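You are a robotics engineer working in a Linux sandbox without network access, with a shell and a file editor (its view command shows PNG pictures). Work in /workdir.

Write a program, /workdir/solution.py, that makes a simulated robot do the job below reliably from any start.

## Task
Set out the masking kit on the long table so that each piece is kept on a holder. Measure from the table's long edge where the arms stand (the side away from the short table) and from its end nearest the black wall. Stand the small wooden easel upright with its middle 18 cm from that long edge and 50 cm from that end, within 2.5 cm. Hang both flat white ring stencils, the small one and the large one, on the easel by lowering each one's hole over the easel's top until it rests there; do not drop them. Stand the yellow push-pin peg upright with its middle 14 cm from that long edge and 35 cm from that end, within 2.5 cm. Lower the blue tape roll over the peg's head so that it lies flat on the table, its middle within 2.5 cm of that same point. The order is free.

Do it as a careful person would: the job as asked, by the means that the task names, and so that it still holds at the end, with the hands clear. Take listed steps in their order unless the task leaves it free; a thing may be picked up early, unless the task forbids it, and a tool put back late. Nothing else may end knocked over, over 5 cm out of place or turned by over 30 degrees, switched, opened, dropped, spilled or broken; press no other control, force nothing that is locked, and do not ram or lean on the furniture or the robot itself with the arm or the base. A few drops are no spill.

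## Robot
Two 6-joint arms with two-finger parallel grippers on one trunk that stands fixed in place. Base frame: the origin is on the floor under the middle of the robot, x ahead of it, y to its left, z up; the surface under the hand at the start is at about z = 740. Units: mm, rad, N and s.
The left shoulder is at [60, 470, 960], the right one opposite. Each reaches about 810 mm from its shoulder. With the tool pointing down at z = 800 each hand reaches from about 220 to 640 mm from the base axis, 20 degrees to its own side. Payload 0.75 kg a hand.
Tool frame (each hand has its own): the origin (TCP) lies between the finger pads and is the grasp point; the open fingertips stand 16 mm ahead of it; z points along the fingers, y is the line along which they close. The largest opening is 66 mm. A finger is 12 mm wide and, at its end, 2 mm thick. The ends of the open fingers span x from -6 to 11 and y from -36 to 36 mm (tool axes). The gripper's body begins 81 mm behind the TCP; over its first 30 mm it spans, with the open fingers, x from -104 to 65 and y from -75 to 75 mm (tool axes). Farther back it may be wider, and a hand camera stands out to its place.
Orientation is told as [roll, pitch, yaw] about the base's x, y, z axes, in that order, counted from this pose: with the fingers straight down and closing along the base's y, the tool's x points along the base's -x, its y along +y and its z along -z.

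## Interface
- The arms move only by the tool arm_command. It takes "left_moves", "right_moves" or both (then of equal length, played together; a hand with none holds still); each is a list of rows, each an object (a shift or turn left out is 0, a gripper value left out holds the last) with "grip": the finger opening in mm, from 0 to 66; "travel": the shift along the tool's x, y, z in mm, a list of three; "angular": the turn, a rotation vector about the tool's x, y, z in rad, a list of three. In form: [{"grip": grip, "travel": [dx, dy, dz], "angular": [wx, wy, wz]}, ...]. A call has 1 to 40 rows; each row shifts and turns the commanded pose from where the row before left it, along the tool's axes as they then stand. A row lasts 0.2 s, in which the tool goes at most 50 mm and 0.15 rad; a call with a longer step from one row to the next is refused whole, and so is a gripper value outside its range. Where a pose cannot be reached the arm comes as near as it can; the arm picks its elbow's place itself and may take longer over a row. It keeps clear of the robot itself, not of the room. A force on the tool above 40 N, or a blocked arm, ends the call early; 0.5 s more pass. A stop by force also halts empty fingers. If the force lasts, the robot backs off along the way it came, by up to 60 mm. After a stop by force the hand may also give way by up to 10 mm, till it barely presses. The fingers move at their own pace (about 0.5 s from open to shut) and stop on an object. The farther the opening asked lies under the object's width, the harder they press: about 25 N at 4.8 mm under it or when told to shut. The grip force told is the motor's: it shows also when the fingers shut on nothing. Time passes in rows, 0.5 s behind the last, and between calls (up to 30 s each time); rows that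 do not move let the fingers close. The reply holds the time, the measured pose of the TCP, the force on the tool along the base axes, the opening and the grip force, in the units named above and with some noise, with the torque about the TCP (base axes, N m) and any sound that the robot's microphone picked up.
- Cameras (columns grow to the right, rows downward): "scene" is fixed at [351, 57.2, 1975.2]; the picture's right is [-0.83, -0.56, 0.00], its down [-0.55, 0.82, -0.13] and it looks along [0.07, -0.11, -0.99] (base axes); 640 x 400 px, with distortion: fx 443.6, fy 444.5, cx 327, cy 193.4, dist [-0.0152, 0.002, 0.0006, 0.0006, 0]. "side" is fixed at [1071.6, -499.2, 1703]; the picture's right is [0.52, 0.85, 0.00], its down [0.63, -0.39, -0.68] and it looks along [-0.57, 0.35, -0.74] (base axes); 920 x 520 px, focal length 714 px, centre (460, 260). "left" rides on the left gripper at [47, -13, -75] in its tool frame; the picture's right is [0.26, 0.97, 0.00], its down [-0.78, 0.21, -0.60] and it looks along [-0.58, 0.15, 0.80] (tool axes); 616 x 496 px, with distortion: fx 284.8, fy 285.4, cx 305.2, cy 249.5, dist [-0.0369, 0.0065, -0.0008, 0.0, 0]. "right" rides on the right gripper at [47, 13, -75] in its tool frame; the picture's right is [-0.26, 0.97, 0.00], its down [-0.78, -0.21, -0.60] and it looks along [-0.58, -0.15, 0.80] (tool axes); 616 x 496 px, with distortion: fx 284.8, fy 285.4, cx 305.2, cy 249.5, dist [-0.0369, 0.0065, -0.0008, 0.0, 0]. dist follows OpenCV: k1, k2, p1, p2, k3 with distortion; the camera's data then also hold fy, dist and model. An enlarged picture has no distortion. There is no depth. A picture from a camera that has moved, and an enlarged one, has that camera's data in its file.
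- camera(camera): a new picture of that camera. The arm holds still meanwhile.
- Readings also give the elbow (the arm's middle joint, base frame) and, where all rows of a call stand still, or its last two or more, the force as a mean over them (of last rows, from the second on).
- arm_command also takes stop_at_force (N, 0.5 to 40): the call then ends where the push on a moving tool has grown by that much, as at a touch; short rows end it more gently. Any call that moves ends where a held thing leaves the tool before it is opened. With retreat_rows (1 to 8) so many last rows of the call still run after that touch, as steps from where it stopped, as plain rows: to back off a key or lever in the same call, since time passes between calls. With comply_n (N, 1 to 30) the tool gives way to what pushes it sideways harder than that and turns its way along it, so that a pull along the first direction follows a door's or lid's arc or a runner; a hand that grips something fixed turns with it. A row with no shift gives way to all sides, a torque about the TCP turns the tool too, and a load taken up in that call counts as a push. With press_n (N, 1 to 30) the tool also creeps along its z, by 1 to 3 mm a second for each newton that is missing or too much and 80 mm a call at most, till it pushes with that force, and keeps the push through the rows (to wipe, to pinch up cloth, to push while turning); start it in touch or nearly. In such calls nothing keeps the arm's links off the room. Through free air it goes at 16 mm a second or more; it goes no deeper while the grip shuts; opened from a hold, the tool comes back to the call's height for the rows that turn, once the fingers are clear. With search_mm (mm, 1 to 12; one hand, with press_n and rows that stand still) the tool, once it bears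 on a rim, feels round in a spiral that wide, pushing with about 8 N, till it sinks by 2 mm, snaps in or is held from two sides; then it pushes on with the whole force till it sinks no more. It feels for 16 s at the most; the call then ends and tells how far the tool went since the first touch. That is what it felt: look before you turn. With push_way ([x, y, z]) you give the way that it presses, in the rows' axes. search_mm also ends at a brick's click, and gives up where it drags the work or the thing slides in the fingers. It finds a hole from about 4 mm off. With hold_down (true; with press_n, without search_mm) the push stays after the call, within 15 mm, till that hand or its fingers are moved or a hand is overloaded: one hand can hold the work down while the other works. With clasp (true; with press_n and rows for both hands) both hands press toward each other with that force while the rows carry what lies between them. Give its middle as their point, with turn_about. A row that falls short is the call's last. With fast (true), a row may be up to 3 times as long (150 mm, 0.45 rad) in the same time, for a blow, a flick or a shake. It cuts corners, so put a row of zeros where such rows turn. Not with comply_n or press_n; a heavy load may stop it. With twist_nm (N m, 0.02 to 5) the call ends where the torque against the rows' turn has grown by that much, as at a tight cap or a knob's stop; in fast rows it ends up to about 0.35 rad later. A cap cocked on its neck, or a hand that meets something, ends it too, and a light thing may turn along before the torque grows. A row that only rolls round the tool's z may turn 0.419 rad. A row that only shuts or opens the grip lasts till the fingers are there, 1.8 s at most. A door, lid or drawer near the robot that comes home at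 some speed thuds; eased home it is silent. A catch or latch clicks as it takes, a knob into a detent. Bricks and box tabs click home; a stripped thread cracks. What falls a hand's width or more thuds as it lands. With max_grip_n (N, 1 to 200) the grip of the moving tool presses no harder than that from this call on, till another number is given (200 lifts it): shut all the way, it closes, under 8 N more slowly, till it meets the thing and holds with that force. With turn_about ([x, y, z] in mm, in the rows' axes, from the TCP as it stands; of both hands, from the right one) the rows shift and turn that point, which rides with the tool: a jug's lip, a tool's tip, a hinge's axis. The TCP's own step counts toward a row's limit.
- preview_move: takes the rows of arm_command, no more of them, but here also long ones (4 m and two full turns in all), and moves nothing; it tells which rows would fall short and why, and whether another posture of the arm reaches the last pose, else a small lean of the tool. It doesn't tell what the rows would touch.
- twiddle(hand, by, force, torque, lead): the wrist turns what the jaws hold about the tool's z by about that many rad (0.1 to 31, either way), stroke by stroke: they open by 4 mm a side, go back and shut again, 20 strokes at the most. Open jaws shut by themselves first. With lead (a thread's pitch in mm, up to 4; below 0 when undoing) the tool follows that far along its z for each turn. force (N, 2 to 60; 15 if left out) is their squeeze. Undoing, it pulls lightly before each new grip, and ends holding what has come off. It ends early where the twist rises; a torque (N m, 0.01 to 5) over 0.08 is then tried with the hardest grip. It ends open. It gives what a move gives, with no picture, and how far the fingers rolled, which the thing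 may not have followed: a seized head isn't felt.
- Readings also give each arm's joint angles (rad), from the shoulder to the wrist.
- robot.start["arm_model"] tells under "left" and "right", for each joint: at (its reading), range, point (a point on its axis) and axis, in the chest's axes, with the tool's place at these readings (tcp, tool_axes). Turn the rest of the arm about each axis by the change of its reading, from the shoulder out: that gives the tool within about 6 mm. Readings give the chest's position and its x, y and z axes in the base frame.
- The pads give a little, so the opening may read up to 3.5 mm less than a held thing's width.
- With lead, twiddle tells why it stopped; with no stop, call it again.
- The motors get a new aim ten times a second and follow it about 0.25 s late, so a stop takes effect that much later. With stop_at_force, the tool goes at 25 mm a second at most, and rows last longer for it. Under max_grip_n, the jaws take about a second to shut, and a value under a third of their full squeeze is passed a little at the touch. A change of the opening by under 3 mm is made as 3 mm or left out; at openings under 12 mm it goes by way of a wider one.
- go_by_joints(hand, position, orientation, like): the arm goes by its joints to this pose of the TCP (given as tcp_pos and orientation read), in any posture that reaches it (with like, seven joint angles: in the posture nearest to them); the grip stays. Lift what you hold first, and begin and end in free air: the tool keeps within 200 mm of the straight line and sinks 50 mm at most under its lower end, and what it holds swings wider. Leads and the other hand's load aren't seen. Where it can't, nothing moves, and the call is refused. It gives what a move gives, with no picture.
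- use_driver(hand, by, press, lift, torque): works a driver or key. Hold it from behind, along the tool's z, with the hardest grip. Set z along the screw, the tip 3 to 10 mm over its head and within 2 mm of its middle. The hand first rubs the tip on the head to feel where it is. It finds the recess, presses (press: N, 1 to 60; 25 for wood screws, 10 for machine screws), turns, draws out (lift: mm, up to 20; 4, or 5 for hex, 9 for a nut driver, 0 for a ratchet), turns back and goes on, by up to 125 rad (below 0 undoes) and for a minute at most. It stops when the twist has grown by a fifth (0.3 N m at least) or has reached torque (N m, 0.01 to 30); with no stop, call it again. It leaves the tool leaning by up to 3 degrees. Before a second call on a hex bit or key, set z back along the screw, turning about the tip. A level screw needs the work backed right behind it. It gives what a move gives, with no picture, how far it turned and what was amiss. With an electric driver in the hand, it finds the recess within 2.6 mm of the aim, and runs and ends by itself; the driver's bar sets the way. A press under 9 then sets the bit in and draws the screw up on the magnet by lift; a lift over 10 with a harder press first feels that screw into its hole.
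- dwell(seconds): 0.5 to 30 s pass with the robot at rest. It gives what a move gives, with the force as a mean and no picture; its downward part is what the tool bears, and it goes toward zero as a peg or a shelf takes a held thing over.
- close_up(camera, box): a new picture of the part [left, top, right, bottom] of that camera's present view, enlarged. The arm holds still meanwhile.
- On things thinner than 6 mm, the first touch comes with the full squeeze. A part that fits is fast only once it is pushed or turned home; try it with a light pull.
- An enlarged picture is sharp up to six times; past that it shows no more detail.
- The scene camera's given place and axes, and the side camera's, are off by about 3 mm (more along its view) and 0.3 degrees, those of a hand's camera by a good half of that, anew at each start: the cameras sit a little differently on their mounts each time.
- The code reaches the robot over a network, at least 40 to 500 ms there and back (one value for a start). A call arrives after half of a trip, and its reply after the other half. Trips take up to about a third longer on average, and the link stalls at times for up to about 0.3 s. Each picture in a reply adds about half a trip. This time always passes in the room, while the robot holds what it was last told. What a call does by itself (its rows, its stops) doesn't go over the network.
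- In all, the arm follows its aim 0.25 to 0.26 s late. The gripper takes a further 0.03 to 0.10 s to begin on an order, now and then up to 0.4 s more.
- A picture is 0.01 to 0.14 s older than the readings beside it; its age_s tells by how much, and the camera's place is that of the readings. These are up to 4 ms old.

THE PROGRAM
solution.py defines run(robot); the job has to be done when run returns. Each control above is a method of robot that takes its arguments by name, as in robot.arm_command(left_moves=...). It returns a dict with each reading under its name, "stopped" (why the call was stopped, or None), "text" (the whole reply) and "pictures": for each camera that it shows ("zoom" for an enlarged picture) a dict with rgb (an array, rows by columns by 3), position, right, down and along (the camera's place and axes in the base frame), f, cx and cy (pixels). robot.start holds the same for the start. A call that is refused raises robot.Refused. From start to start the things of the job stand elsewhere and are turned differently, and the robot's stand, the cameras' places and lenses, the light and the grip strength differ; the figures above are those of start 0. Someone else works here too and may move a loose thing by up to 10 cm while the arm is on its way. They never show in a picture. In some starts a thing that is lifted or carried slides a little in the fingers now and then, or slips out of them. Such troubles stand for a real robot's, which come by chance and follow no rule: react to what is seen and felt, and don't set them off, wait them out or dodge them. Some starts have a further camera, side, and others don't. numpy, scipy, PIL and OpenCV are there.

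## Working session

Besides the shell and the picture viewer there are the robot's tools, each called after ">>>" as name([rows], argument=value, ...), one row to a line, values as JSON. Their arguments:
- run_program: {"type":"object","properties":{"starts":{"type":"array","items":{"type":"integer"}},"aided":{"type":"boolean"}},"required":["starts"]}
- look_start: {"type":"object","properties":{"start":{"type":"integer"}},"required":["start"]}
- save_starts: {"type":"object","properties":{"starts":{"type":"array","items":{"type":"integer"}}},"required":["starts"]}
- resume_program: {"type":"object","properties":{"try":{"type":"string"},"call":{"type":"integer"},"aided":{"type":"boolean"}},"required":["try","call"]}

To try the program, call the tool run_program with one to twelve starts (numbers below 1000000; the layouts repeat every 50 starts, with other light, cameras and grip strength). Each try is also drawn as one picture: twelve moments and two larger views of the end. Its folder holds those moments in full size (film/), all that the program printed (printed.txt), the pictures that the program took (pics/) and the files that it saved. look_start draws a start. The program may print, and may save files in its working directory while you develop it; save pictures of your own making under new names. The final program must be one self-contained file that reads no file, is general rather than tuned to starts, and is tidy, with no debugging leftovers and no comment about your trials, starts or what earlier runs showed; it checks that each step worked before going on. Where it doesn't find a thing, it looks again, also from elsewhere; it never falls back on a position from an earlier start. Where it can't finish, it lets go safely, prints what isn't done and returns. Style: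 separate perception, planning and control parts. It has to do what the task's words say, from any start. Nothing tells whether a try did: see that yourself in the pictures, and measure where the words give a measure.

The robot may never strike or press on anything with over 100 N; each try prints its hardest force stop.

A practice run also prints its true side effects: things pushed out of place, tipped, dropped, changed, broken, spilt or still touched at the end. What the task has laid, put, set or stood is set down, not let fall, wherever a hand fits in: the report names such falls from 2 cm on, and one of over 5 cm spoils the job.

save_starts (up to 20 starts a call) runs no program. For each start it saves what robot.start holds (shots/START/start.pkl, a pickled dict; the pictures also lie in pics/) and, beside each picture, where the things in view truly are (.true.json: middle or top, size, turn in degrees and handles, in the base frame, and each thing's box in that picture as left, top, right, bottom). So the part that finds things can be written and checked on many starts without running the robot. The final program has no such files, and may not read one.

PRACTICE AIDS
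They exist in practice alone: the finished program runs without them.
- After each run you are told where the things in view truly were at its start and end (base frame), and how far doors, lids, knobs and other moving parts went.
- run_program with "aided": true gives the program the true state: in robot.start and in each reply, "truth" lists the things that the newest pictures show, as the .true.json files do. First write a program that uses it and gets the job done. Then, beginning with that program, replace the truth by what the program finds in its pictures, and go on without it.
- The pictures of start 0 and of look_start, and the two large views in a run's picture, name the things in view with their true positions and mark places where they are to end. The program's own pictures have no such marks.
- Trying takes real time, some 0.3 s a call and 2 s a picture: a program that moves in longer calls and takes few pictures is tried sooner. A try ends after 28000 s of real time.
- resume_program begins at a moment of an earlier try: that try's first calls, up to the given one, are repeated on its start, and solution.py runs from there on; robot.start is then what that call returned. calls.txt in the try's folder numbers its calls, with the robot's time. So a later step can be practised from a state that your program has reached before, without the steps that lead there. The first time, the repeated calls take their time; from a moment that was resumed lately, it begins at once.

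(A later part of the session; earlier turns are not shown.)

```bash
cd /workdir; cat src/40_planning.py
```

```text
# ======================================================================================
# Planning
# ======================================================================================

CARRY_HEIGHT = 25.0     # things travel this low wherever the way is free
APPROACH = 70.0         # the hand comes and goes this far along its fingers
RELEASE = 9.0           # the fingers open by this much to let go
SEAT_DEPTH = 2.0        # a ring comes to rest this far below where it first meets a leg
SPINS = pose(about(2, np.radians(np.arange(0, 360, 15))))


@dataclasses.dataclass(eq=False)
class Hold:
    frame: np.ndarray   # the tool's pose in the thing's frame
    width: float        # what the fingers close on
    opening: float      # their opening on the way there
    cost: float


@dataclasses.dataclass
class Move:
    """A thing and the poses in which it may be let go."""
    shape: Shape
    goals: np.ndarray
    costs: np.ndarray
    entry: float        # the height above the table from which it is lowered
    base: Shape = None  # the thing that it is lowered over
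    is_aside: bool = False


@dataclasses.dataclass
class Plan:
    arm: "Arm"
    hold: Hold
    start: np.ndarray   # the thing's pose, for round things turned to suit the hold


def grasp_pose(point, closing, pointing, pad):
    """The tool pose that has the point `pad` of its own at a point of the thing."""
    turn = np.stack([np.cross(closing, pointing), closing, pointing], -1)
    return pose(turn, point - turn @ pad)


def leaning(closing, degrees):
    """The fingers' direction: as near to straight down as may be, then turned about `closing`."""
    down = unit(closing * closing[2] - UP)
    return np.cos(np.radians(degrees)) * down + np.sin(np.radians(degrees)) * np.cross(closing, down)


def wall_holds(inner, outer, floor, top):
    """Holds across a ring's wall, with the fingers' lowest corner `floor` above its underside."""
    width = outer - inner
    for lean, closing in itertools.product((0, 15, -15, 30, -30), ([1.0, 0, 0], [-1.0, 0, 0])):
        closing = np.array(closing)
        frame = grasp_pose(np.zeros(3), closing, leaning(closing, lean), np.zeros(3))
        finger = carry(frame, finger_corners(width)[0])
        finger = np.linspace(finger[:8], np.roll(finger[:8], 4, 0), 20).reshape(-1, 3)
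        lowest = finger[:, 2].min()
        along = finger[finger[:, 2] - lowest < top - floor, 1]
        frame = shift(inner + width / 2, -(along.min() + along.max()) / 2, floor - lowest) @ frame
        yield Hold(frame, width, width + 22, abs(lean) / 15)


def peg_holds():
    closing = np.array([0, 1.0, 0])
    for lean in (0, 20, -20, 35, -35, 50, -50):
        frame = grasp_pose([0, 0, 28], closing, leaning(closing, lean), [3.5, 0, 0])
        yield Hold(frame, 22, 50, abs(lean) / 28)


def easel_holds():
    """Holds across the top of the front legs, and on a single leg from outside."""
    for lean, closing in itertools.product((0, 20, -20, 40, -40), ([1.0, 0, 0], [-1.0, 0, 0])):
        closing = np.array(closing)
        frame = grasp_pose([0, -2.5, 131], closing, leaning(closing, lean), [3.5, 0, 6])
        yield Hold(frame, 30, 58, abs(lean) / 20)
    for (foot, top), swing, lean, side in itertools.product(
            LEGS, (0, 25, -25), (35, 50, 65), (1, -1)):
        along = unit(top - foot)
        closing = Rotation.from_rotvec(along * np.radians(swing)).apply(unit(np.cross(along, UP)))
        point = foot + along * (90 - foot[2]) / along[2]
        frame = grasp_pose(point, side * closing, leaning(closing, lean), [3.5, 0, 8])
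        yield Hold(frame, 2 * LEG_RADIUS, 24, 1 + abs(lean - 45) / 20 + abs(swing) / 25)


@functools.cache
def holds_for(shape):
    if shape in RINGS:
        holds = wall_holds(shape.bore, shape.bore + RING_WALL, 0, RING_THICKNESS)
    elif shape is TAPE:
        holds = wall_holds(TAPE_BORE, TAPE_RADIUS, 7, TAPE_HEIGHT)
    else:
        holds = peg_holds() if shape is PEG else easel_holds()
    return sorted(holds, key=lambda hold: hold.cost)


@functools.cache
def gripper_planes(opening):
    return [np.unique(ConvexHull(part).equations.round(4), axis=0).astype(np.float32)
            for part in gripper_corners(opening)]


def gripper_gap(tools, opening, balls):
    """For each tool pose, the least room between the gripper and the balls."""
    middles = carry(tools, np.array([[0, 0, -90.0]])).reshape(-1, 3)
    balls = balls[KDTree(middles).query(balls[:, :3])[0] < 190]
    local = carry(inverse(tools), balls[:, :3]).astype(np.float32)
    gaps = [(local @ planes[:, :3].T + planes[:, 3]).max(-1) - balls[:, 3]
            for planes in gripper_planes(round(opening))]
    return np.min(gaps, axis=(0, -1), initial=40)


def load_gap(frames, load, balls):
    """For each pose of a carried thing, the least room between it and the balls."""
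    spans, nearest = KDTree(balls[:, :3]).query(carry(frames, load[:, :3]))
    return (spans - balls[nearest, 3] - load[:, 3]).min(-1)


def height_of(frames, load):
    """How far the lowest point of a thing is above the table."""
    return (carry(frames, load[:, :3])[..., 2] - load[:, 3]).min(-1) - TABLE_Z


def crowding(gap, wanted, least):
    """A cost for having less room than wanted."""
    return np.where(gap > least, 4 * (np.maximum(wanted - gap, 0) / (wanted - least)) ** 2, np.inf)


def withdrawal(tools):
    """The tool poses between a grasp and the free air behind it."""
    return tools[..., None, :, :] @ pose(place=np.outer([0, 15, 40, APPROACH], -UP))


def rides_on_easel(things, shape):
    return (shape in RINGS and shape in things and EASEL in things
            and apart(things[shape], things[EASEL]) < 22 and things[shape][2, 3] > TABLE_Z + 12)


class Planner:
    """Finds holds, goal poses and routes for one move among the other things."""

    def __init__(self, arms, things, move):
        self.arms, self.move, self.frame = arms, move, things[move.shape]
        carried = [move.shape] + [ring for ring in RINGS
                                  if move.shape is EASEL and rides_on_easel(things, ring)]
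        self.load = np.vstack([shape.balls_at(inverse(self.frame) @ things[shape])
                               for shape in carried])
        (_, _, low), (front, side, high) = STAND[0], STAND[-1]
        stand = box_corners([front - 15], np.arange(-side, side, 20), (low + 15, high - 15))
        stand = np.c_[carry(arms[0].kin.base, stand), np.full(len(stand), 15)]
        self.others = np.vstack([stand] + [shape.balls_at(frame) for shape, frame in things.items()
                                           if shape not in carried])

    def hand_costs(self, arm, tools, opening):
        """The cost in reach and room of each run of tool poses (runs, poses, 4, 4). The arm
        swings up from a run's last pose, or down to it."""
        postures = arm.kin.joints(tools)
        swing = arm.kin.tool(arm.kin.swung_up(postures[:, -1], (0.1, 0.2, 0.3)))
        tools = np.concatenate([tools, swing], 1)
        costs = crowding(arm.kin.slack(postures).min(-1), 0.35, 0.04)
        costs[~(np.abs(np.diff(postures, axis=1)).max((1, 2)) < 1.5)] = np.inf
        free = np.isfinite(costs)
        if free.any():
            body = carry(tools[free], np.vstack(gripper_corners(round(opening))[2:]))
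            costs[free] += (crowding(gripper_gap(tools[free], opening, self.others).min(-1), 12, 2)
                            + crowding(body[..., 2].min((1, 2)) - TABLE_Z, 25, 10))
        return costs

    def pick_costs(self, arm, hold, starts):
        tools = starts @ hold.frame
        run = np.concatenate([raised(tools, CARRY_HEIGHT)[:, None], withdrawal(tools)], 1)
        own = gripper_gap(withdrawal(hold.frame), hold.opening, self.load).min()
        return self.hand_costs(arm, run, hold.opening) + crowding(own, 6, 2)

    def put_costs(self, arm, hold):
        goals = self.move.goals
        rise = np.outer(self.move.entry - height_of(goals, self.load), np.linspace(1, 0.1, 7))
        descent = raised(goals[:, None], rise)
        run = np.concatenate([descent @ hold.frame, withdrawal(goals @ hold.frame)], 1)
        return self.move.costs + self.hand_costs(arm, run, hold.width + RELEASE)

    def route(self, arm, hold, start, goal):
        """The thing's poses from `start` to the point from which it is lowered to `goal`."""
        sideways = unit(np.cross(UP, goal[:3, 3] - start[:3, 3]))
        turn = turn_between(start, goal)
        for level, detour, way in itertools.product(
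                (CARRY_HEIGHT, 55, EASEL.height + 30), (0, 60, -60, 130, -130), (0, 1)):
            half = twist([*(turn / 2 - way * np.pi * unit(turn)), 0, 0, 0])
            via = pose((start @ half)[:3, :3], (start + goal)[:3, 3] / 2 + detour * sideways)
            path = path_through([start, via, goal])
            to_go = np.linalg.norm(path[:, :2, 3] - goal[:2, 3], axis=1)
            climb = self.move.entry - 1.5 * np.maximum(to_go - self.move.shape.radius - 40, 0)
            path = raised(path, np.maximum(level, climb) - height_of(path, self.load))
            path = np.concatenate([line_of_poses(start, path[0]), path])
            postures = arm.kin.joints(path @ hold.frame)
            slack = arm.kin.slack(postures)
            if (slack.min() < np.clip(min(slack[0], slack[-1]) - 0.03, 0, 0.12)
                    or np.abs(np.diff(postures, axis=0)).max() > 0.6):
                continue
            room = np.minimum(load_gap(path, self.load, self.others),
                              gripper_gap(path @ hold.frame, hold.width, self.others))
            if room.min() > min(12, room[0] - 1, room[-1] - 1):
                return path
        return None

    def delivery(self, arm, hold, start):
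        """The best goal for a held thing and the route to it."""
        costs = self.put_costs(arm, hold)
        now = arm.kin.joints(start @ hold.frame)
        costs += 0.3 * np.nan_to_num(np.abs(arm.kin.joints(self.move.goals @ hold.frame) - now).max(-1))
        for index in np.argsort(costs)[:6]:
            if np.isfinite(costs[index]):
                path = self.route(arm, hold, start, self.move.goals[index])
                if path is not None:
                    return self.move.goals[index], path
        return None

    def plan(self, failures):
        """The best arm and hold, or None where the move cannot be made now. `failures` counts
        how often each pair of them has gone wrong."""
        clear = load_gap(self.move.goals, self.load, self.others) > (-7 if self.move.base else 15)
        self.move.costs = np.where(clear, self.move.costs, np.inf)
        starts = self.frame @ SPINS if self.move.shape.is_round else self.frame[None]
        options = []
        for hold, arm in itertools.product(holds_for(self.move.shape), self.arms):
            picks = self.pick_costs(arm, hold, starts)
            if np.isfinite(picks).any():
                puts = self.put_costs(arm, hold)
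                end = arm.kin.joints(self.move.goals[puts.argmin()] @ hold.frame)
                travel = np.abs(arm.kin.joints(starts @ hold.frame) - end).max(-1)
                costs = (hold.cost + failures[arm, hold] + picks + puts.min()
                         + 0.3 * np.nan_to_num(travel))
                options += [(costs[i], Plan(arm, hold, starts[i])) for i in np.argsort(costs)[:3]
                            if np.isfinite(costs[i])]
        for _, plan in sorted(options, key=lambda option: option[0])[:12]:
            if self.delivery(plan.arm, plan.hold, raised(plan.start, CARRY_HEIGHT)):
                return plan
        return None


def ring_seats(ring, balls, axis):
    """For each way of turning and tilting a ring, the lowest pose to which it can be lowered
    over the balls around an upright axis."""
    turns = np.concatenate([SPINS[:, :3, :3] @ about(1, np.radians(tilt)) for tilt in (0, 8, 16, 24)])
    centres = axis + box_corners(np.arange(-12, 13, 1.5), np.arange(-12, 13, 1.5), [0])[:, :2]
    across = balls[:, :2] - centres[:, None]
    seats = []
    for turn in turns:
        slope = across @ turn[:2, 2] / turn[2, 2]
        radial = np.sqrt((across ** 2).sum(-1) + slope ** 2)
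        under = (radial > ring.bore - balls[:, 3]) & (radial < ring.bore + RING_WALL + balls[:, 3])
        heights = np.where(under, balls[:, 2] + slope - SEAT_DEPTH, TABLE_Z).max(-1)
        best = (heights + 0.1 * np.linalg.norm(centres - axis, axis=1)).argmin()
        seats.append(pose(turn, [*centres[best], heights[best]]))
    return np.array(seats)


def hanging_move(ring, things):
    balls = np.vstack([shape.balls_at(frame) for shape, frame in things.items()
                       if shape is EASEL or (shape is not ring and rides_on_easel(things, shape))])
    seats = ring_seats(ring, balls, things[EASEL][:2, 3])
    settling = seats[:, 2, 3] - seats[:, 2, 3].min()
    costs = np.where(settling < 10, settling / 4 + 3 * np.arccos(seats[:, 2, 2]), np.inf)
    return Move(ring, seats, costs, EASEL.height + 22, EASEL)


def tape_move(things, mark):
    """The roll goes down a little off the peg's axis, which leaves room for the inner finger."""
    goals = on_table(*things[PEG][:2, 3]) @ SPINS @ shift(5)
    costs = np.linalg.norm(goals[:, :2, 3] - mark[:2, 3], axis=1) / 10
    return Move(TAPE, goals, costs, PEG.height + 18, PEG)


def standing_move(shape, spots):
    goals = (spots[:, None] @ SPINS[::len(spots)]).reshape(-1, 4, 4)
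    return Move(shape, goals, np.zeros(len(goals)), CARRY_HEIGHT)


class Agenda:
    """Knows the wanted end state and tells what is still to do."""

    TOLERANCE = 12.0
    NEEDS = {TAPE: [PEG], LARGE_RING: [EASEL], SMALL_RING: [EASEL, LARGE_RING]}

    def __init__(self, corner):
        self.corner = corner
        self.marks = {EASEL: corner @ shift(*EASEL_MARK), PEG: corner @ shift(*PEG_MARK)}
        self.marks.update({TAPE: self.marks[PEG], LARGE_RING: self.marks[EASEL],
                           SMALL_RING: self.marks[EASEL]})

    def is_done(self, things, shape):
        if shape not in things:
            return False
        if shape in RINGS:
            return rides_on_easel(things, shape)
        frame = things[shape]
        if shape is TAPE:
            return (PEG in things and apart(frame, things[PEG]) < TAPE_BORE - PEG.radius + 2
                    and apart(frame, self.marks[TAPE]) < self.TOLERANCE + 7)
        return tilt_of(frame) < 0.1 and apart(frame, self.marks[shape]) < self.TOLERANCE

    def undone(self, things):
        return [shape for shape in KIT if not self.is_done(things, shape)]

    def move_for(self, things, shape):
        if shape in RINGS:
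            return hanging_move(shape, things)
        if shape is TAPE:
            return tape_move(things, self.marks[TAPE])
        return standing_move(shape, self.marks[shape][None])

    def room_at(self, things, shape, places):
        """The room that a thing leaves, at each place, to the other things and their marks."""
        taken = [(frame[:2, 3], other.radius) for other, frame in [*things.items(), *self.marks.items()]
                 if other is not shape]
        return np.min([np.linalg.norm(places - middle, axis=-1) - radius - shape.radius
                       for middle, radius in taken], axis=0)

    def aside_move(self, things, shape):
        """A move to some open spot, from which the thing is in nobody's way."""
        spots = self.corner @ pose(place=box_corners(
            np.arange(shape.radius + 15, 380, 35), np.arange(shape.radius + 40, 850, 35), [0]))
        places = spots[:, :2, 3]
        ways = [np.linalg.norm(places - frame[:2, 3], axis=1)
                for frame in (things[shape], self.marks[shape])]
        merit = 6 * np.minimum(self.room_at(things, shape, places), 70) - ways[0] - ways[1]
        move = standing_move(shape, spots[np.argsort(-merit)[:12:3]])
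        return dataclasses.replace(move, is_aside=True)

    def moves(self, things):
        """The moves whose turn has come, in the order in which to try them."""
        undone = self.undone(things)
        return [self.move_for(things, shape) for shape in undone
                if shape in things and not set(self.NEEDS.get(shape, [])) & set(undone)]

    def aside_moves(self, things):
        """Moves that may clear the way when no other can be made, the most crowded thing first."""
        loose = [shape for shape in self.undone(things) if shape in things]
        if TAPE in things and PEG in loose and TAPE not in loose:
            loose.append(TAPE)
        loose.sort(key=lambda shape: self.room_at(things, shape, things[shape][:2, 3]))
        return [self.aside_move(things, shape) for shape in loose]
```

```bash
cd /workdir; cat src/50_control.py
```

```text
# ======================================================================================
# Control
# ======================================================================================

class Arm:
    """Moves one arm to true poses. The soft joints stop short of their aim by their friction
    and sag under the arm's weight, so each aim leads its target by that much."""

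    ROWS_PER_CALL, ROW_SHIFT, ROW_TURN = 40, 48.0, 0.14
    TRAVEL_HEIGHT = 220.0

    def __init__(self, robot, hand):
        self.robot, self.hand = robot, hand
        self.kin = Kinematics(robot.start, hand)
        self.read(robot.start)
        self.target = self.joints.copy()
        self.aim = self.kin.nominal(self.joints)
        self.way, self.trim = np.zeros(6), np.zeros(6)
        self.parked, self.trail = False, []

    def read(self, reply):
        """Takes in a reply; one that tells of an early end raises a Setback."""
        self.reply = reply
        self.joints = self.kin.solve(tool_reading(reply, self.hand))
        self.gap = reply[self.hand + "_finger_gap"]
        if reply.get("stopped"):
            self.target, self.aim = self.joints.copy(), self.kin.nominal(self.joints)
            self.way = np.zeros(6)
            raise Setback(f"the {self.hand} arm {reply['stopped']}")

    @property
    def tool(self):
        return self.kin.tool(self.joints)

    @property
    def is_shut(self):
        return self.reply[self.hand + "_grip_force"] > 3

    def body(self):
        """The convex parts of the arm as it stands."""
        cube = box_corners(*[(-35, 35)] * 3)
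        shoulder, elbow = carry(self.kin.base, np.array([self.kin.shoulder,
                                                         self.reply[self.hand + "_elbow"]]))
        wrist = (self.tool @ shift(z=-self.kin.hand))[:3, 3]
        return ([carry(self.tool, part) for part in gripper_corners(round(self.gap))]
                + [np.vstack([elbow + cube, end + cube]) for end in (shoulder, wrist)])

    def lead(self, joints):
        """What to add to a joint target so that the joint comes to rest on it."""
        wrist = self.kin.nominal(joints) @ shift(z=-100)
        load = np.linalg.norm(wrist[:2, 3] - self.kin.shoulder[:2]) / 450
        friction = np.array([0.002, 0.008 + 0.011 * load, 0.008, 0.002, 0.003, 0.002])
        sag = np.array([0, -0.006 + 0.016 * load, 0, 0, 0.003, 0])
        return self.way * friction - sag + self.trim

    def send(self, aims, grip=None):
        """Plays a list of aims as rows."""
        rows, self.parked = [], False
        for aim in aims:
            size = max(distance(self.aim, aim) / self.ROW_SHIFT,
                       np.linalg.norm(turn_between(self.aim, aim)) / self.ROW_TURN)
            for step in (line_of_poses(self.aim, aim, 25) if size > 1 else [aim]):
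                rows.append({"travel": (inverse(self.aim) @ step)[:3, 3].tolist(),
                             "angular": turn_between(self.aim, step).tolist()})
                self.aim = step
        if grip is not None:
            rows[0]["grip"] = float(grip)
        for first in range(0, len(rows), self.ROWS_PER_CALL):
            moves = {self.hand + "_moves": rows[first:first + self.ROWS_PER_CALL]}
            self.read(self.robot.arm_command(**moves))

    def play(self, postures, speed, grip=None):
        """Goes through joint postures, easing in and out, at up to `speed` mm/s."""
        postures = np.vstack([self.target, postures])
        steps = np.diff(postures, axis=0) * [450, 450, 350, 250, 250, 200]
        length = np.r_[0, np.cumsum(np.linalg.norm(steps, axis=1) + 1e-6)]
        count = int(1.5 * length[-1] / (0.2 * speed)) + 2
        part = np.arange(1, count + 1) / count
        along = length[-1] * part ** 2 * (3 - 2 * part)
        ends = np.stack([np.interp(along, length, column) for column in postures.T], -1)
        self.trail.extend(ends)
        aims = []
        for index, posture in enumerate(ends):
            coming = ends[min(index + 2, count - 1)] - self.target
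            self.way = np.where(np.abs(coming) > 0.003, np.sign(coming), self.way)
            self.target = posture
            aims.append(self.kin.nominal(posture + self.lead(posture)))
        self.send(aims, grip)

    def follow(self, poses, speed, grip=None):
        """Goes on straight lines through true poses."""
        postures = self.kin.joints(path_through([self.kin.tool(self.target), *poses]))
        if not np.isfinite(postures).all() or np.abs(np.diff(postures, axis=0)).max() > 1:
            raise Setback(f"the {self.hand} arm cannot follow its path")
        self.play(postures, speed, grip)

    def settle(self, tolerance=1.5, tries=6):
        """Trims the aim until the tool is on its target. For use in free air."""
        for _ in range(tries):
            wanted = self.kin.tool(self.target)
            if (distance(wanted, self.tool) < tolerance
                    and np.linalg.norm(turn_between(wanted, self.tool)) < 0.02):
                return
            error = self.target - self.joints
            self.way = np.where(np.abs(error) > 0.003, np.sign(error), self.way)
            self.trim = np.clip(self.trim + 0.8 * error, -0.06, 0.06)
            self.send([self.kin.nominal(self.target + self.lead(self.target))])

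    def jump(self, posture):
        """Goes to a posture through free air; this also gives the aim a known value."""
        self.way, self.trim = np.sign(posture - self.joints), np.zeros(6)
        aimed = posture + self.lead(posture)
        aim = self.kin.nominal(aimed)
        angles = Rotation.from_matrix(aim[:3, :3] @ about(1, np.pi)).as_euler("xyz")
        self.parked = False
        try:
            self.read(self.robot.go_by_joints(
                hand=self.hand, position=aim[:3, 3].tolist(), orientation=angles.tolist(),
                like=np.insert(aimed, 2, 0).tolist()))
        except self.robot.Refused as refusal:
            raise Setback(f"the {self.hand} arm cannot get there: {refusal}") from None
        self.target, self.aim = posture, aim

        self.send([self.aim], opening)

    def park(self):
        """Clears the scene camera's view of the table."""
        if not self.parked:
            side = np.sign(self.kin.shoulder[1])
            self.jump(self.kin.solve(self.kin.pointing(self.kin.shoulder + [160, 250 * side, 70])))
            self.parked = True

    def above(self, posture, height):
        """The posture swung up from the shoulder till the gripper is that high over the table."""
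        postures = self.kin.swung_up(posture, np.arange(0, 0.8, 0.02))
        corners = carry(self.kin.tool(postures), np.vstack(gripper_corners(FULL_OPENING)))
        return postures[np.minimum(corners[..., 2].min(-1), TABLE_Z + height).argmax()]

    def hover(self, tool):
        """Goes over a pose, as low as the tallest thing allows, with the fingers wide open."""
        posture = self.kin.joints(tool)
        self.jump(self.above(posture, self.TRAVEL_HEIGHT))
        self.play([self.above(posture, EASEL.height + 25)], 200, FULL_OPENING)

    def withdraw(self, length):
        """Backs away along the fingers and swings up."""
        postures = self.kin.joints(line_of_poses(self.tool, self.tool @ shift(z=-length)))
        postures = np.vstack([self.joints, postures[self.kin.slack(postures) > -0.1]])
        self.play(postures, 70)
        self.play([self.above(self.target, self.TRAVEL_HEIGHT)], 200)

    def grasp(self):
        """Shuts the fingers and begins a new trail."""
        self.set_grip(0)
        self.trail = [self.joints]

    def retrace(self):
        """Goes back along the trail to where the fingers were shut."""
        trail = np.array(self.trail)
        self.play(trail[np.linalg.norm(trail - self.joints, axis=1).argmin()::-1], 90)

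    def relax(self):
        """Stays where the tool is, without pressing."""
        self.target, self.way = self.joints.copy(), np.zeros(6)
        self.send([self.kin.nominal(self.target + self.lead(self.target))])

    def touch_down(self, most):
        """Goes on downward in small steps until something holds the tool back."""
        for _ in range(int(most / 2)):
            before = self.tool[2, 3]
            self.follow([raised(self.kin.tool(self.target), -2)], 40)
            lag = self.tool[2, 3] - self.kin.tool(self.target)[2, 3]
            if lag > 2 and before - self.tool[2, 3] < 0.5:
                break
        self.relax()
```

```bash
cd /workdir; cat src/60_job.py; cat dev/hooks.py
```

```text
# ======================================================================================
# The job
# ======================================================================================

class Job:
    """Surveys the table, makes the next move, and repeats until nothing is left to do."""

    MAX_MOVES = 10
    # Where a hand looks at the table from: x, y to its own side, lean, roll.
    LOOKOUTS = ((520, 260, 0.5, -2.7), (420, 40, 0.2, -1.5), (320, 380, 0, 0),
                (460, 220, 0.2, 1.4), (520, 60, 0.6, 2.7))

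    def __init__(self, robot):
        self.arms = [Arm(robot, hand) for hand in HANDS]
        self.cameras = Cameras(robot, self.arms)
        self.agenda, self.things, self.expected = None, {}, {}
        self.failures, self.set_aside = collections.Counter(), set()
        self.carrier = None

    def others(self, shape):
        return {other: frame for other, frame in self.things.items() if other is not shape}

    def park(self):
        for arm in self.arms:
            arm.park()

    def tour(self):
        """Each hand in turn looks at the table from all its lookouts."""
        looks = []
        for arm in self.arms:
            side = np.sign(arm.kin.shoulder[1])
            for x, y, lean, roll in self.LOOKOUTS:
                tool = arm.kin.pointing([x, side * y, TABLE_Z + 230], lean, side * roll)
                arm.jump(arm.kin.solve(tool))
                looks.append((arm, self.cameras.hand_view(arm)))
            arm.park()
        return looks

    def learn_table(self):
        """Maps the table, calibrates the arms in that map and finds the marks."""
        self.park()
        table_map, views, sightings = TableMap(self.cameras.quarters()), [], []
        for arm, view in self.tour():
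            matches = register(table_map, view)
            if matches is not None:
                views.append(view)
                sightings.append((arm, view.joints, matches))
        errors = calibrate(self.arms, sightings)
        good = [index for index, error in enumerate(errors) if error < 3]
        if any(sum(sightings[index][0] is arm for index in good) < 3 for arm in self.arms):
            raise Setback("a hand camera does not match the table")
        calibrate(self.arms, [sightings[index] for index in good])
        self.agenda = Agenda(table_map.find_corner([views[index] for index in good]))

    def guesses(self, shape, overview):
        """Poses in which a thing may be, the likeliest first."""
        if shape in self.expected:
            yield self.expected[shape]
        yield from search_table(shape, overview().without(self.things))
        if shape in RINGS and EASEL in self.things:
            yield hanging_move(shape, self.things).goals[0]

    def confirm(self, shape, guess, view):
        """Notes a thing's pose if the view shows it near the guess."""
        view = view.without(self.things)
        if guess[2, 3] > TABLE_Z + 12:
            sighting = fit_pose(shape, pose(place=guess[:3, 3]), view, HANGING)
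        else:
            sighting = fit_pose(shape, levelled(guess), view)
        if sighting.support > 0.65 and sighting.visible > 0.15:
            self.things[shape] = self.expected[shape] = sighting.frame
        return shape in self.things

    def missing(self):
        """What is not found yet, first the things that may cover others."""
        return [shape for shape in reversed(KIT) if shape not in self.things]

    def survey(self):
        """Finds all things with the arms out of the way. What the scene camera does not show
        at a second look either, the hands look for."""
        self.park()
        self.things = {}
        for _ in range(2):
            overview = functools.cache(self.cameras.overview)
            for shape in self.missing():
                any(self.confirm(shape, guess, self.cameras.close_view(shape, guess))
                    for guess in self.guesses(shape, overview))
        for _, view in self.tour() if self.missing() else []:
            for shape in self.missing():
                any(self.confirm(shape, guess, view)
                    for guess in search_table(shape, view.without(self.things)))

    def watch(self, handled):
        """Makes sure that the scene camera shows the other things where they were."""
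        overview = self.cameras.overview()
        for shape, frame in self.others(handled).items():
            sighting = fit_pose(shape, frame, overview.without(self.others(shape)))
            if sighting.visible > 0.45 and sighting.support < 0.35:
                raise Setback(f"the {shape.name} is no longer where it was")

    def check_place(self, arm, shape, frame):
        """Looks from the hand whether a thing is still there; gives its pose as the hand sees it."""
        view = self.cameras.hand_view(arm).without(self.others(shape))
        sighting = fit_pose(shape, frame, view)
        if sighting.visible < 0.15:
            return frame
        if sighting.support < 0.5 or apart(sighting.frame, frame) > 15:
            raise Setback(f"the {shape.name} is no longer where it was")
        return levelled(sighting.frame) if sighting.visible > 0.3 else frame

    def check_hold(self, arm, shape, hold):
        """Makes sure that a thing is in the fingers, and looks how it sits there now."""
        if not 2 < arm.gap < hold.width + 4:
            raise Setback(f"the fingers have lost the {shape.name}")
        view = self.cameras.hand_view(arm)
        tool = arm.kin.tool(view.joints)
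        sighting = fit_pose(shape, tool @ inverse(hold.frame), view, HELD, tool @ shift(3, 0, 8))
        if sighting.support > 0.6 and sighting.visible > 0.1:
            hold = dataclasses.replace(hold, frame=inverse(sighting.frame) @ tool)
        self.things[shape] = tool @ inverse(hold.frame)
        return hold

    def pick(self, shape, plan):
        """Takes hold of a thing and lifts it a little."""
        arm, hold, frame = plan.arm, plan.hold, levelled(plan.start)
        approach = frame @ hold.frame @ shift(z=-APPROACH)
        arm.hover(approach)
        self.watch(shape)
        self.check_place(arm, shape, frame)
        arm.play([arm.kin.joints(approach)], 120)
        frame = self.check_place(arm, shape, frame)
        for back, tolerance in ((25, 2.5), (2 if shape in RINGS else 0, 2)):
            arm.follow([frame @ hold.frame @ shift(z=-back)], 70, hold.opening)
            arm.settle(tolerance)
            frame = self.check_place(arm, shape, frame)
        if shape in RINGS:
            arm.touch_down(12)
        arm.grasp()
        if abs(arm.gap - hold.width + 1.5) > 4:
            raise Setback(f"the fingers missed the {shape.name}")
        self.carrier = arm
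        arm.follow([raised(arm.tool, CARRY_HEIGHT)], 60)

    def bring(self, planner, arm, hold):
        """Carries the held thing over its goal, with a halt to look before the last stretch."""
        shape = planner.move.shape
        for left_to_go in (shape.radius + 50, 0):
            hold = self.check_hold(arm, shape, hold)
            self.watch(shape)
            delivery = planner.delivery(arm, hold, arm.kin.tool(arm.target) @ inverse(hold.frame))
            if delivery is None:
                raise Setback(f"there is no way to carry the {shape.name}")
            goal, path = delivery
            far = np.linalg.norm(path[:, :2, 3] - goal[:2, 3], axis=1) >= left_to_go
            if far.any():
                arm.follow(path[:np.flatnonzero(far)[-1] + 1] @ hold.frame, 150)
        return goal, path[-1], self.check_hold(arm, shape, hold)

    def put(self, planner, arm, hold):
        """Brings the held thing to its goal, lowers it and lets go."""
        shape, base = planner.move.shape, planner.move.base
        goal, entry, hold = self.bring(planner, arm, hold)
        if base:
            seen = self.check_place(arm, base, levelled(self.things[base]))
            correction = shift(*(seen - self.things[base])[:2, 3])
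            goal, entry = correction @ goal, correction @ entry
            arm.follow([entry @ hold.frame], 60)
            arm.settle(2.5)
        arm.follow([raised(goal, 14) @ hold.frame], 70)
        arm.settle(2)
        hold = self.check_hold(arm, shape, hold)
        arm.follow([goal @ hold.frame], 30)
        arm.settle(2, tries=1)
        self.expected[shape], self.carrier = goal, None
        arm.set_grip(hold.width + RELEASE)
        arm.withdraw(APPROACH)

    def choose(self):
        """The planner and the plan of the next move, or None."""
        moves = self.agenda.moves(self.things)
        asides = [move for move in self.agenda.aside_moves(self.things)
                  if moves and move.shape not in self.set_aside]
        for move in moves + asides:
            planner = Planner(self.arms, self.things, move)
            plan = planner.plan(self.failures)
            if plan is not None:
                return planner, plan
        return None

    def make_move(self, planner, plan):
        try:
            self.pick(planner.move.shape, plan)
            self.put(planner, plan.arm, plan.hold)
        except Setback:
            self.failures[plan.arm, plan.hold] += 1
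            raise
        if planner.move.is_aside:
            self.set_aside.add(planner.move.shape)
        else:
            self.set_aside.clear()

    def back_off(self, arm):
        """Sets a held thing down where it was taken, lets go and lifts the hand clear."""
        if arm is self.carrier and arm.gap > 2:
            arm.retrace()
        self.carrier = None
        if arm.is_shut:
            arm.set_grip(min(arm.gap + RELEASE, FULL_OPENING))
        arm.withdraw(50)

    def recover(self):
        for arm in self.arms:
            for _ in range(0 if arm.parked else 4):
                with contextlib.suppress(Setback):
                    self.back_off(arm)
                    break

    def run(self):
        for moves_left in range(self.MAX_MOVES, -1, -1):
            try:
                if self.agenda is None:
                    self.learn_table()
                self.survey()
                choice = self.choose() if moves_left else None
                if choice is None:
                    break
                self.make_move(*choice)
            except Setback as setback:
                print(f"Setback: {setback}.")
                self.recover()
        undone = self.agenda.undone(self.things) if self.agenda else KIT
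        print("Not done: " + ", ".join(shape.name for shape in undone) if undone else "Done.")


def run(robot):
    Job(robot).run()


# ---- development hooks (not part of the final program) ----
import pickle, time, traceback
np.set_printoptions(suppress=True, linewidth=200, precision=1)
_log = open('log.txt', 'w', buffering=1)
_state = {'n': 0, 't': 0.0, 'robot': None, 'fits': [], 'truth': []}
def LOG(*a): print(f"[{_state['t']:6.1f}]", *a, file=_log)
def _desc(f): return f"{f[:3,3]-[0,0,TABLE_Z]} yaw {np.degrees(heading(f)):.0f} tilt {np.degrees(tilt_of(f)):.1f}"
def _overlay(shape, frame, view, text, guess=None):
    pts, _ = shape.outline(frame, view.eye)
    px = view.project(carry(frame, pts))
    lo, hi = np.maximum(px.min(0) - 40, 0), np.minimum(px.max(0) + 40, view.rgb.shape[1::-1])
    c, k = (lo + hi) / 2, 400 / max(np.max(hi - lo), 60)
    M = np.array([[k, 0, 200 - k * c[0]], [0, k, 200 - k * c[1]]])
    im = view.rgb.copy(); im[view.clear < 0.5] = im[view.clear < 0.5] * 0.75 + [45, 0, 45]
    im = cv2.warpAffine(im.clip(0, 255).astype(np.uint8), M, (400, 400))
    *_, found, vis = find_edges(shape, frame, view, 2)
    for p, f, v in zip(px, found, vis):
        cv2.circle(im, tuple(int(round(x)) for x in (p - c) * k + 200), 1, (0, 255, 0) if f else (255, 0, 0) if v else (0, 120, 255), -1)
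    cv2.putText(im, text, (3, 14), 0, 0.45, (0, 0, 0), 3); cv2.putText(im, text, (3, 14), 0, 0.45, (255, 255, 0), 1)
    return im
_fit = fit_pose
def fit_pose(shape, guess, view, *a, **k):
    s = _fit(shape, guess, view, *a, **k)
    _state['n'] += 1
    import sys; who = sys._getframe(1).f_code.co_name
    LOG(f"  fit#{_state['n']} {shape.name} sup {s.support:.2f} vis {s.visible:.2f}", _desc(s.frame), 'd', s.frame[:3, 3] - guess[:3, 3], 'rot', np.degrees(turn_between(guess, s.frame)), who)
    if who != 'watch' or s.support < 0.7:
        cv2.imwrite(f"fit_{_state['n']:03d}_0.jpg", _overlay(shape, s.frame, view, f"#{_state['n']} {shape.name} {s.support:.2f}/{s.visible:.2f} {who}")[..., ::-1])
    _state['fits'].append((_state['n'], shape.name, guess, s.frame, [(None, view.place)]))
    return s
def _wrap(cls, name, after=None, before=None):
    f = getattr(cls, name)
    def g(self, *a, **k):
        if before: before(self, *a, **k)
        r = f(self, *a, **k)
        if after: after(self, r, *a, **k)
        return r
    setattr(cls, name, g)
def _armlog(tag):
    def f(arm, r, *a, **k):
        w = arm.kin.tool(arm.target)
        LOG(f"  {arm.hand} {tag} at", arm.tool[:3, 3] - [0, 0, TABLE_Z], 'err', arm.tool[:3, 3] - w[:3, 3], f"{np.degrees(np.linalg.norm(turn_between(w, arm.tool))):.1f}deg gap {arm.gap} gf {arm.reply[arm.hand+'_grip_force']} F", arm.reply[arm.hand + '_wrist_force'], f'bend {arm.joints[2]-arm.kin.crook:.2f}')
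    return f
for _n in ('follow', 'settle', 'set_grip', 'hover', 'relax', 'retrace', 'withdraw'): _wrap(Arm, _n, _armlog(_n))
def _read(arm, r, reply):
    _state['t'] = reply['time']
    if reply.get('stopped'): LOG('STOPPED', reply['stopped'])
    extra = [l for l in reply.get('text', '').split('\n') if l and not l.startswith(('time', 'left', 'right', 'chest'))]
    if extra and reply['time'] > 0: LOG('TEXT', extra)
_wrap(Arm, 'read', before=lambda arm, reply: _read(arm, None, reply))
def _plan(pl, plan, *a):
    LOG('PLAN', pl.move.shape.name, 'aside' * pl.move.is_aside, plan and (plan.arm.hand, plan.hold.width, round(plan.hold.cost, 1), f'lean {180-np.degrees(tilt_of(plan.hold.frame)):.0f}', _desc(plan.start)))
_wrap(Planner, 'plan', _plan)
_wrap(Job, 'survey', lambda j, r: LOG('SURVEY', *[f'\n      {s.name}: {_desc(f)}' for s, f in j.things.items()]))
_wrap(Job, 'learn_table', lambda j, r: LOG('CORNER', _desc(j.agenda.corner), 'base', j.arms[0].kin.base[:3, 3], [(np.degrees(a.kin.offsets), a.kin.mount[:3, 3]) for a in j.arms]))
_wrap(Job, 'put', lambda j, r, pl, *a: LOG('PUT', pl.move.shape.name, _desc(j.expected[pl.move.shape])))
_wrap(Setback, '__init__', lambda s, r, *a: LOG('SETBACK', *a))
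_cal = calibrate
def calibrate(arms, s):
    e = _cal(arms, s); LOG('CAL', np.round(e, 1).tolist(), [len(x[2][0]) for x in s]); return e
class _Spy:
    def __init__(self, robot): self._r = robot; self.start = robot.start; self.Refused = robot.Refused; self.n = 0; self.pics = []
    def __getattr__(self, name):
        f = getattr(self._r, name)
        def g(**k):
            r = f(**k); self.n += 1
            if r.get('truth'):
                tr = r['truth']; tr = tr['things'] if isinstance(tr, dict) else tr
                _state['truth'].append((self.n, tr))
                line = ' '.join(f"{t['name'][:6]}{[int(c) for c in t['centre']]} y{t.get('yaw')} t{t.get('tilt')}" for t in tr if t['name'][:4] in ('mini', 'circ', 'canv', 'mask') and t['centre'][1] < 600)
                if line != _state.get('line'): LOG('    truth', line)
                _state['line'] = line
            if r.get('pictures'): LOG(f'    call {self.n} picture', list(r['pictures']))
            return r
        return g
def run(robot):
    t0 = time.time(); job = Job(_Spy(robot))
    try: job.run()
    except Exception: traceback.print_exc(); LOG(traceback.format_exc())
    LOG('END real', round(time.time() - t0), 'cpu', round(time.process_time()))
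    pickle.dump({'fits': _state['fits'], 'truth': _state['truth'], 'kin': [(a.kin.base, a.kin.offsets, a.kin.mount, a.kin.seat) for a in job.arms]}, open('dbg.pkl', 'wb'))
```

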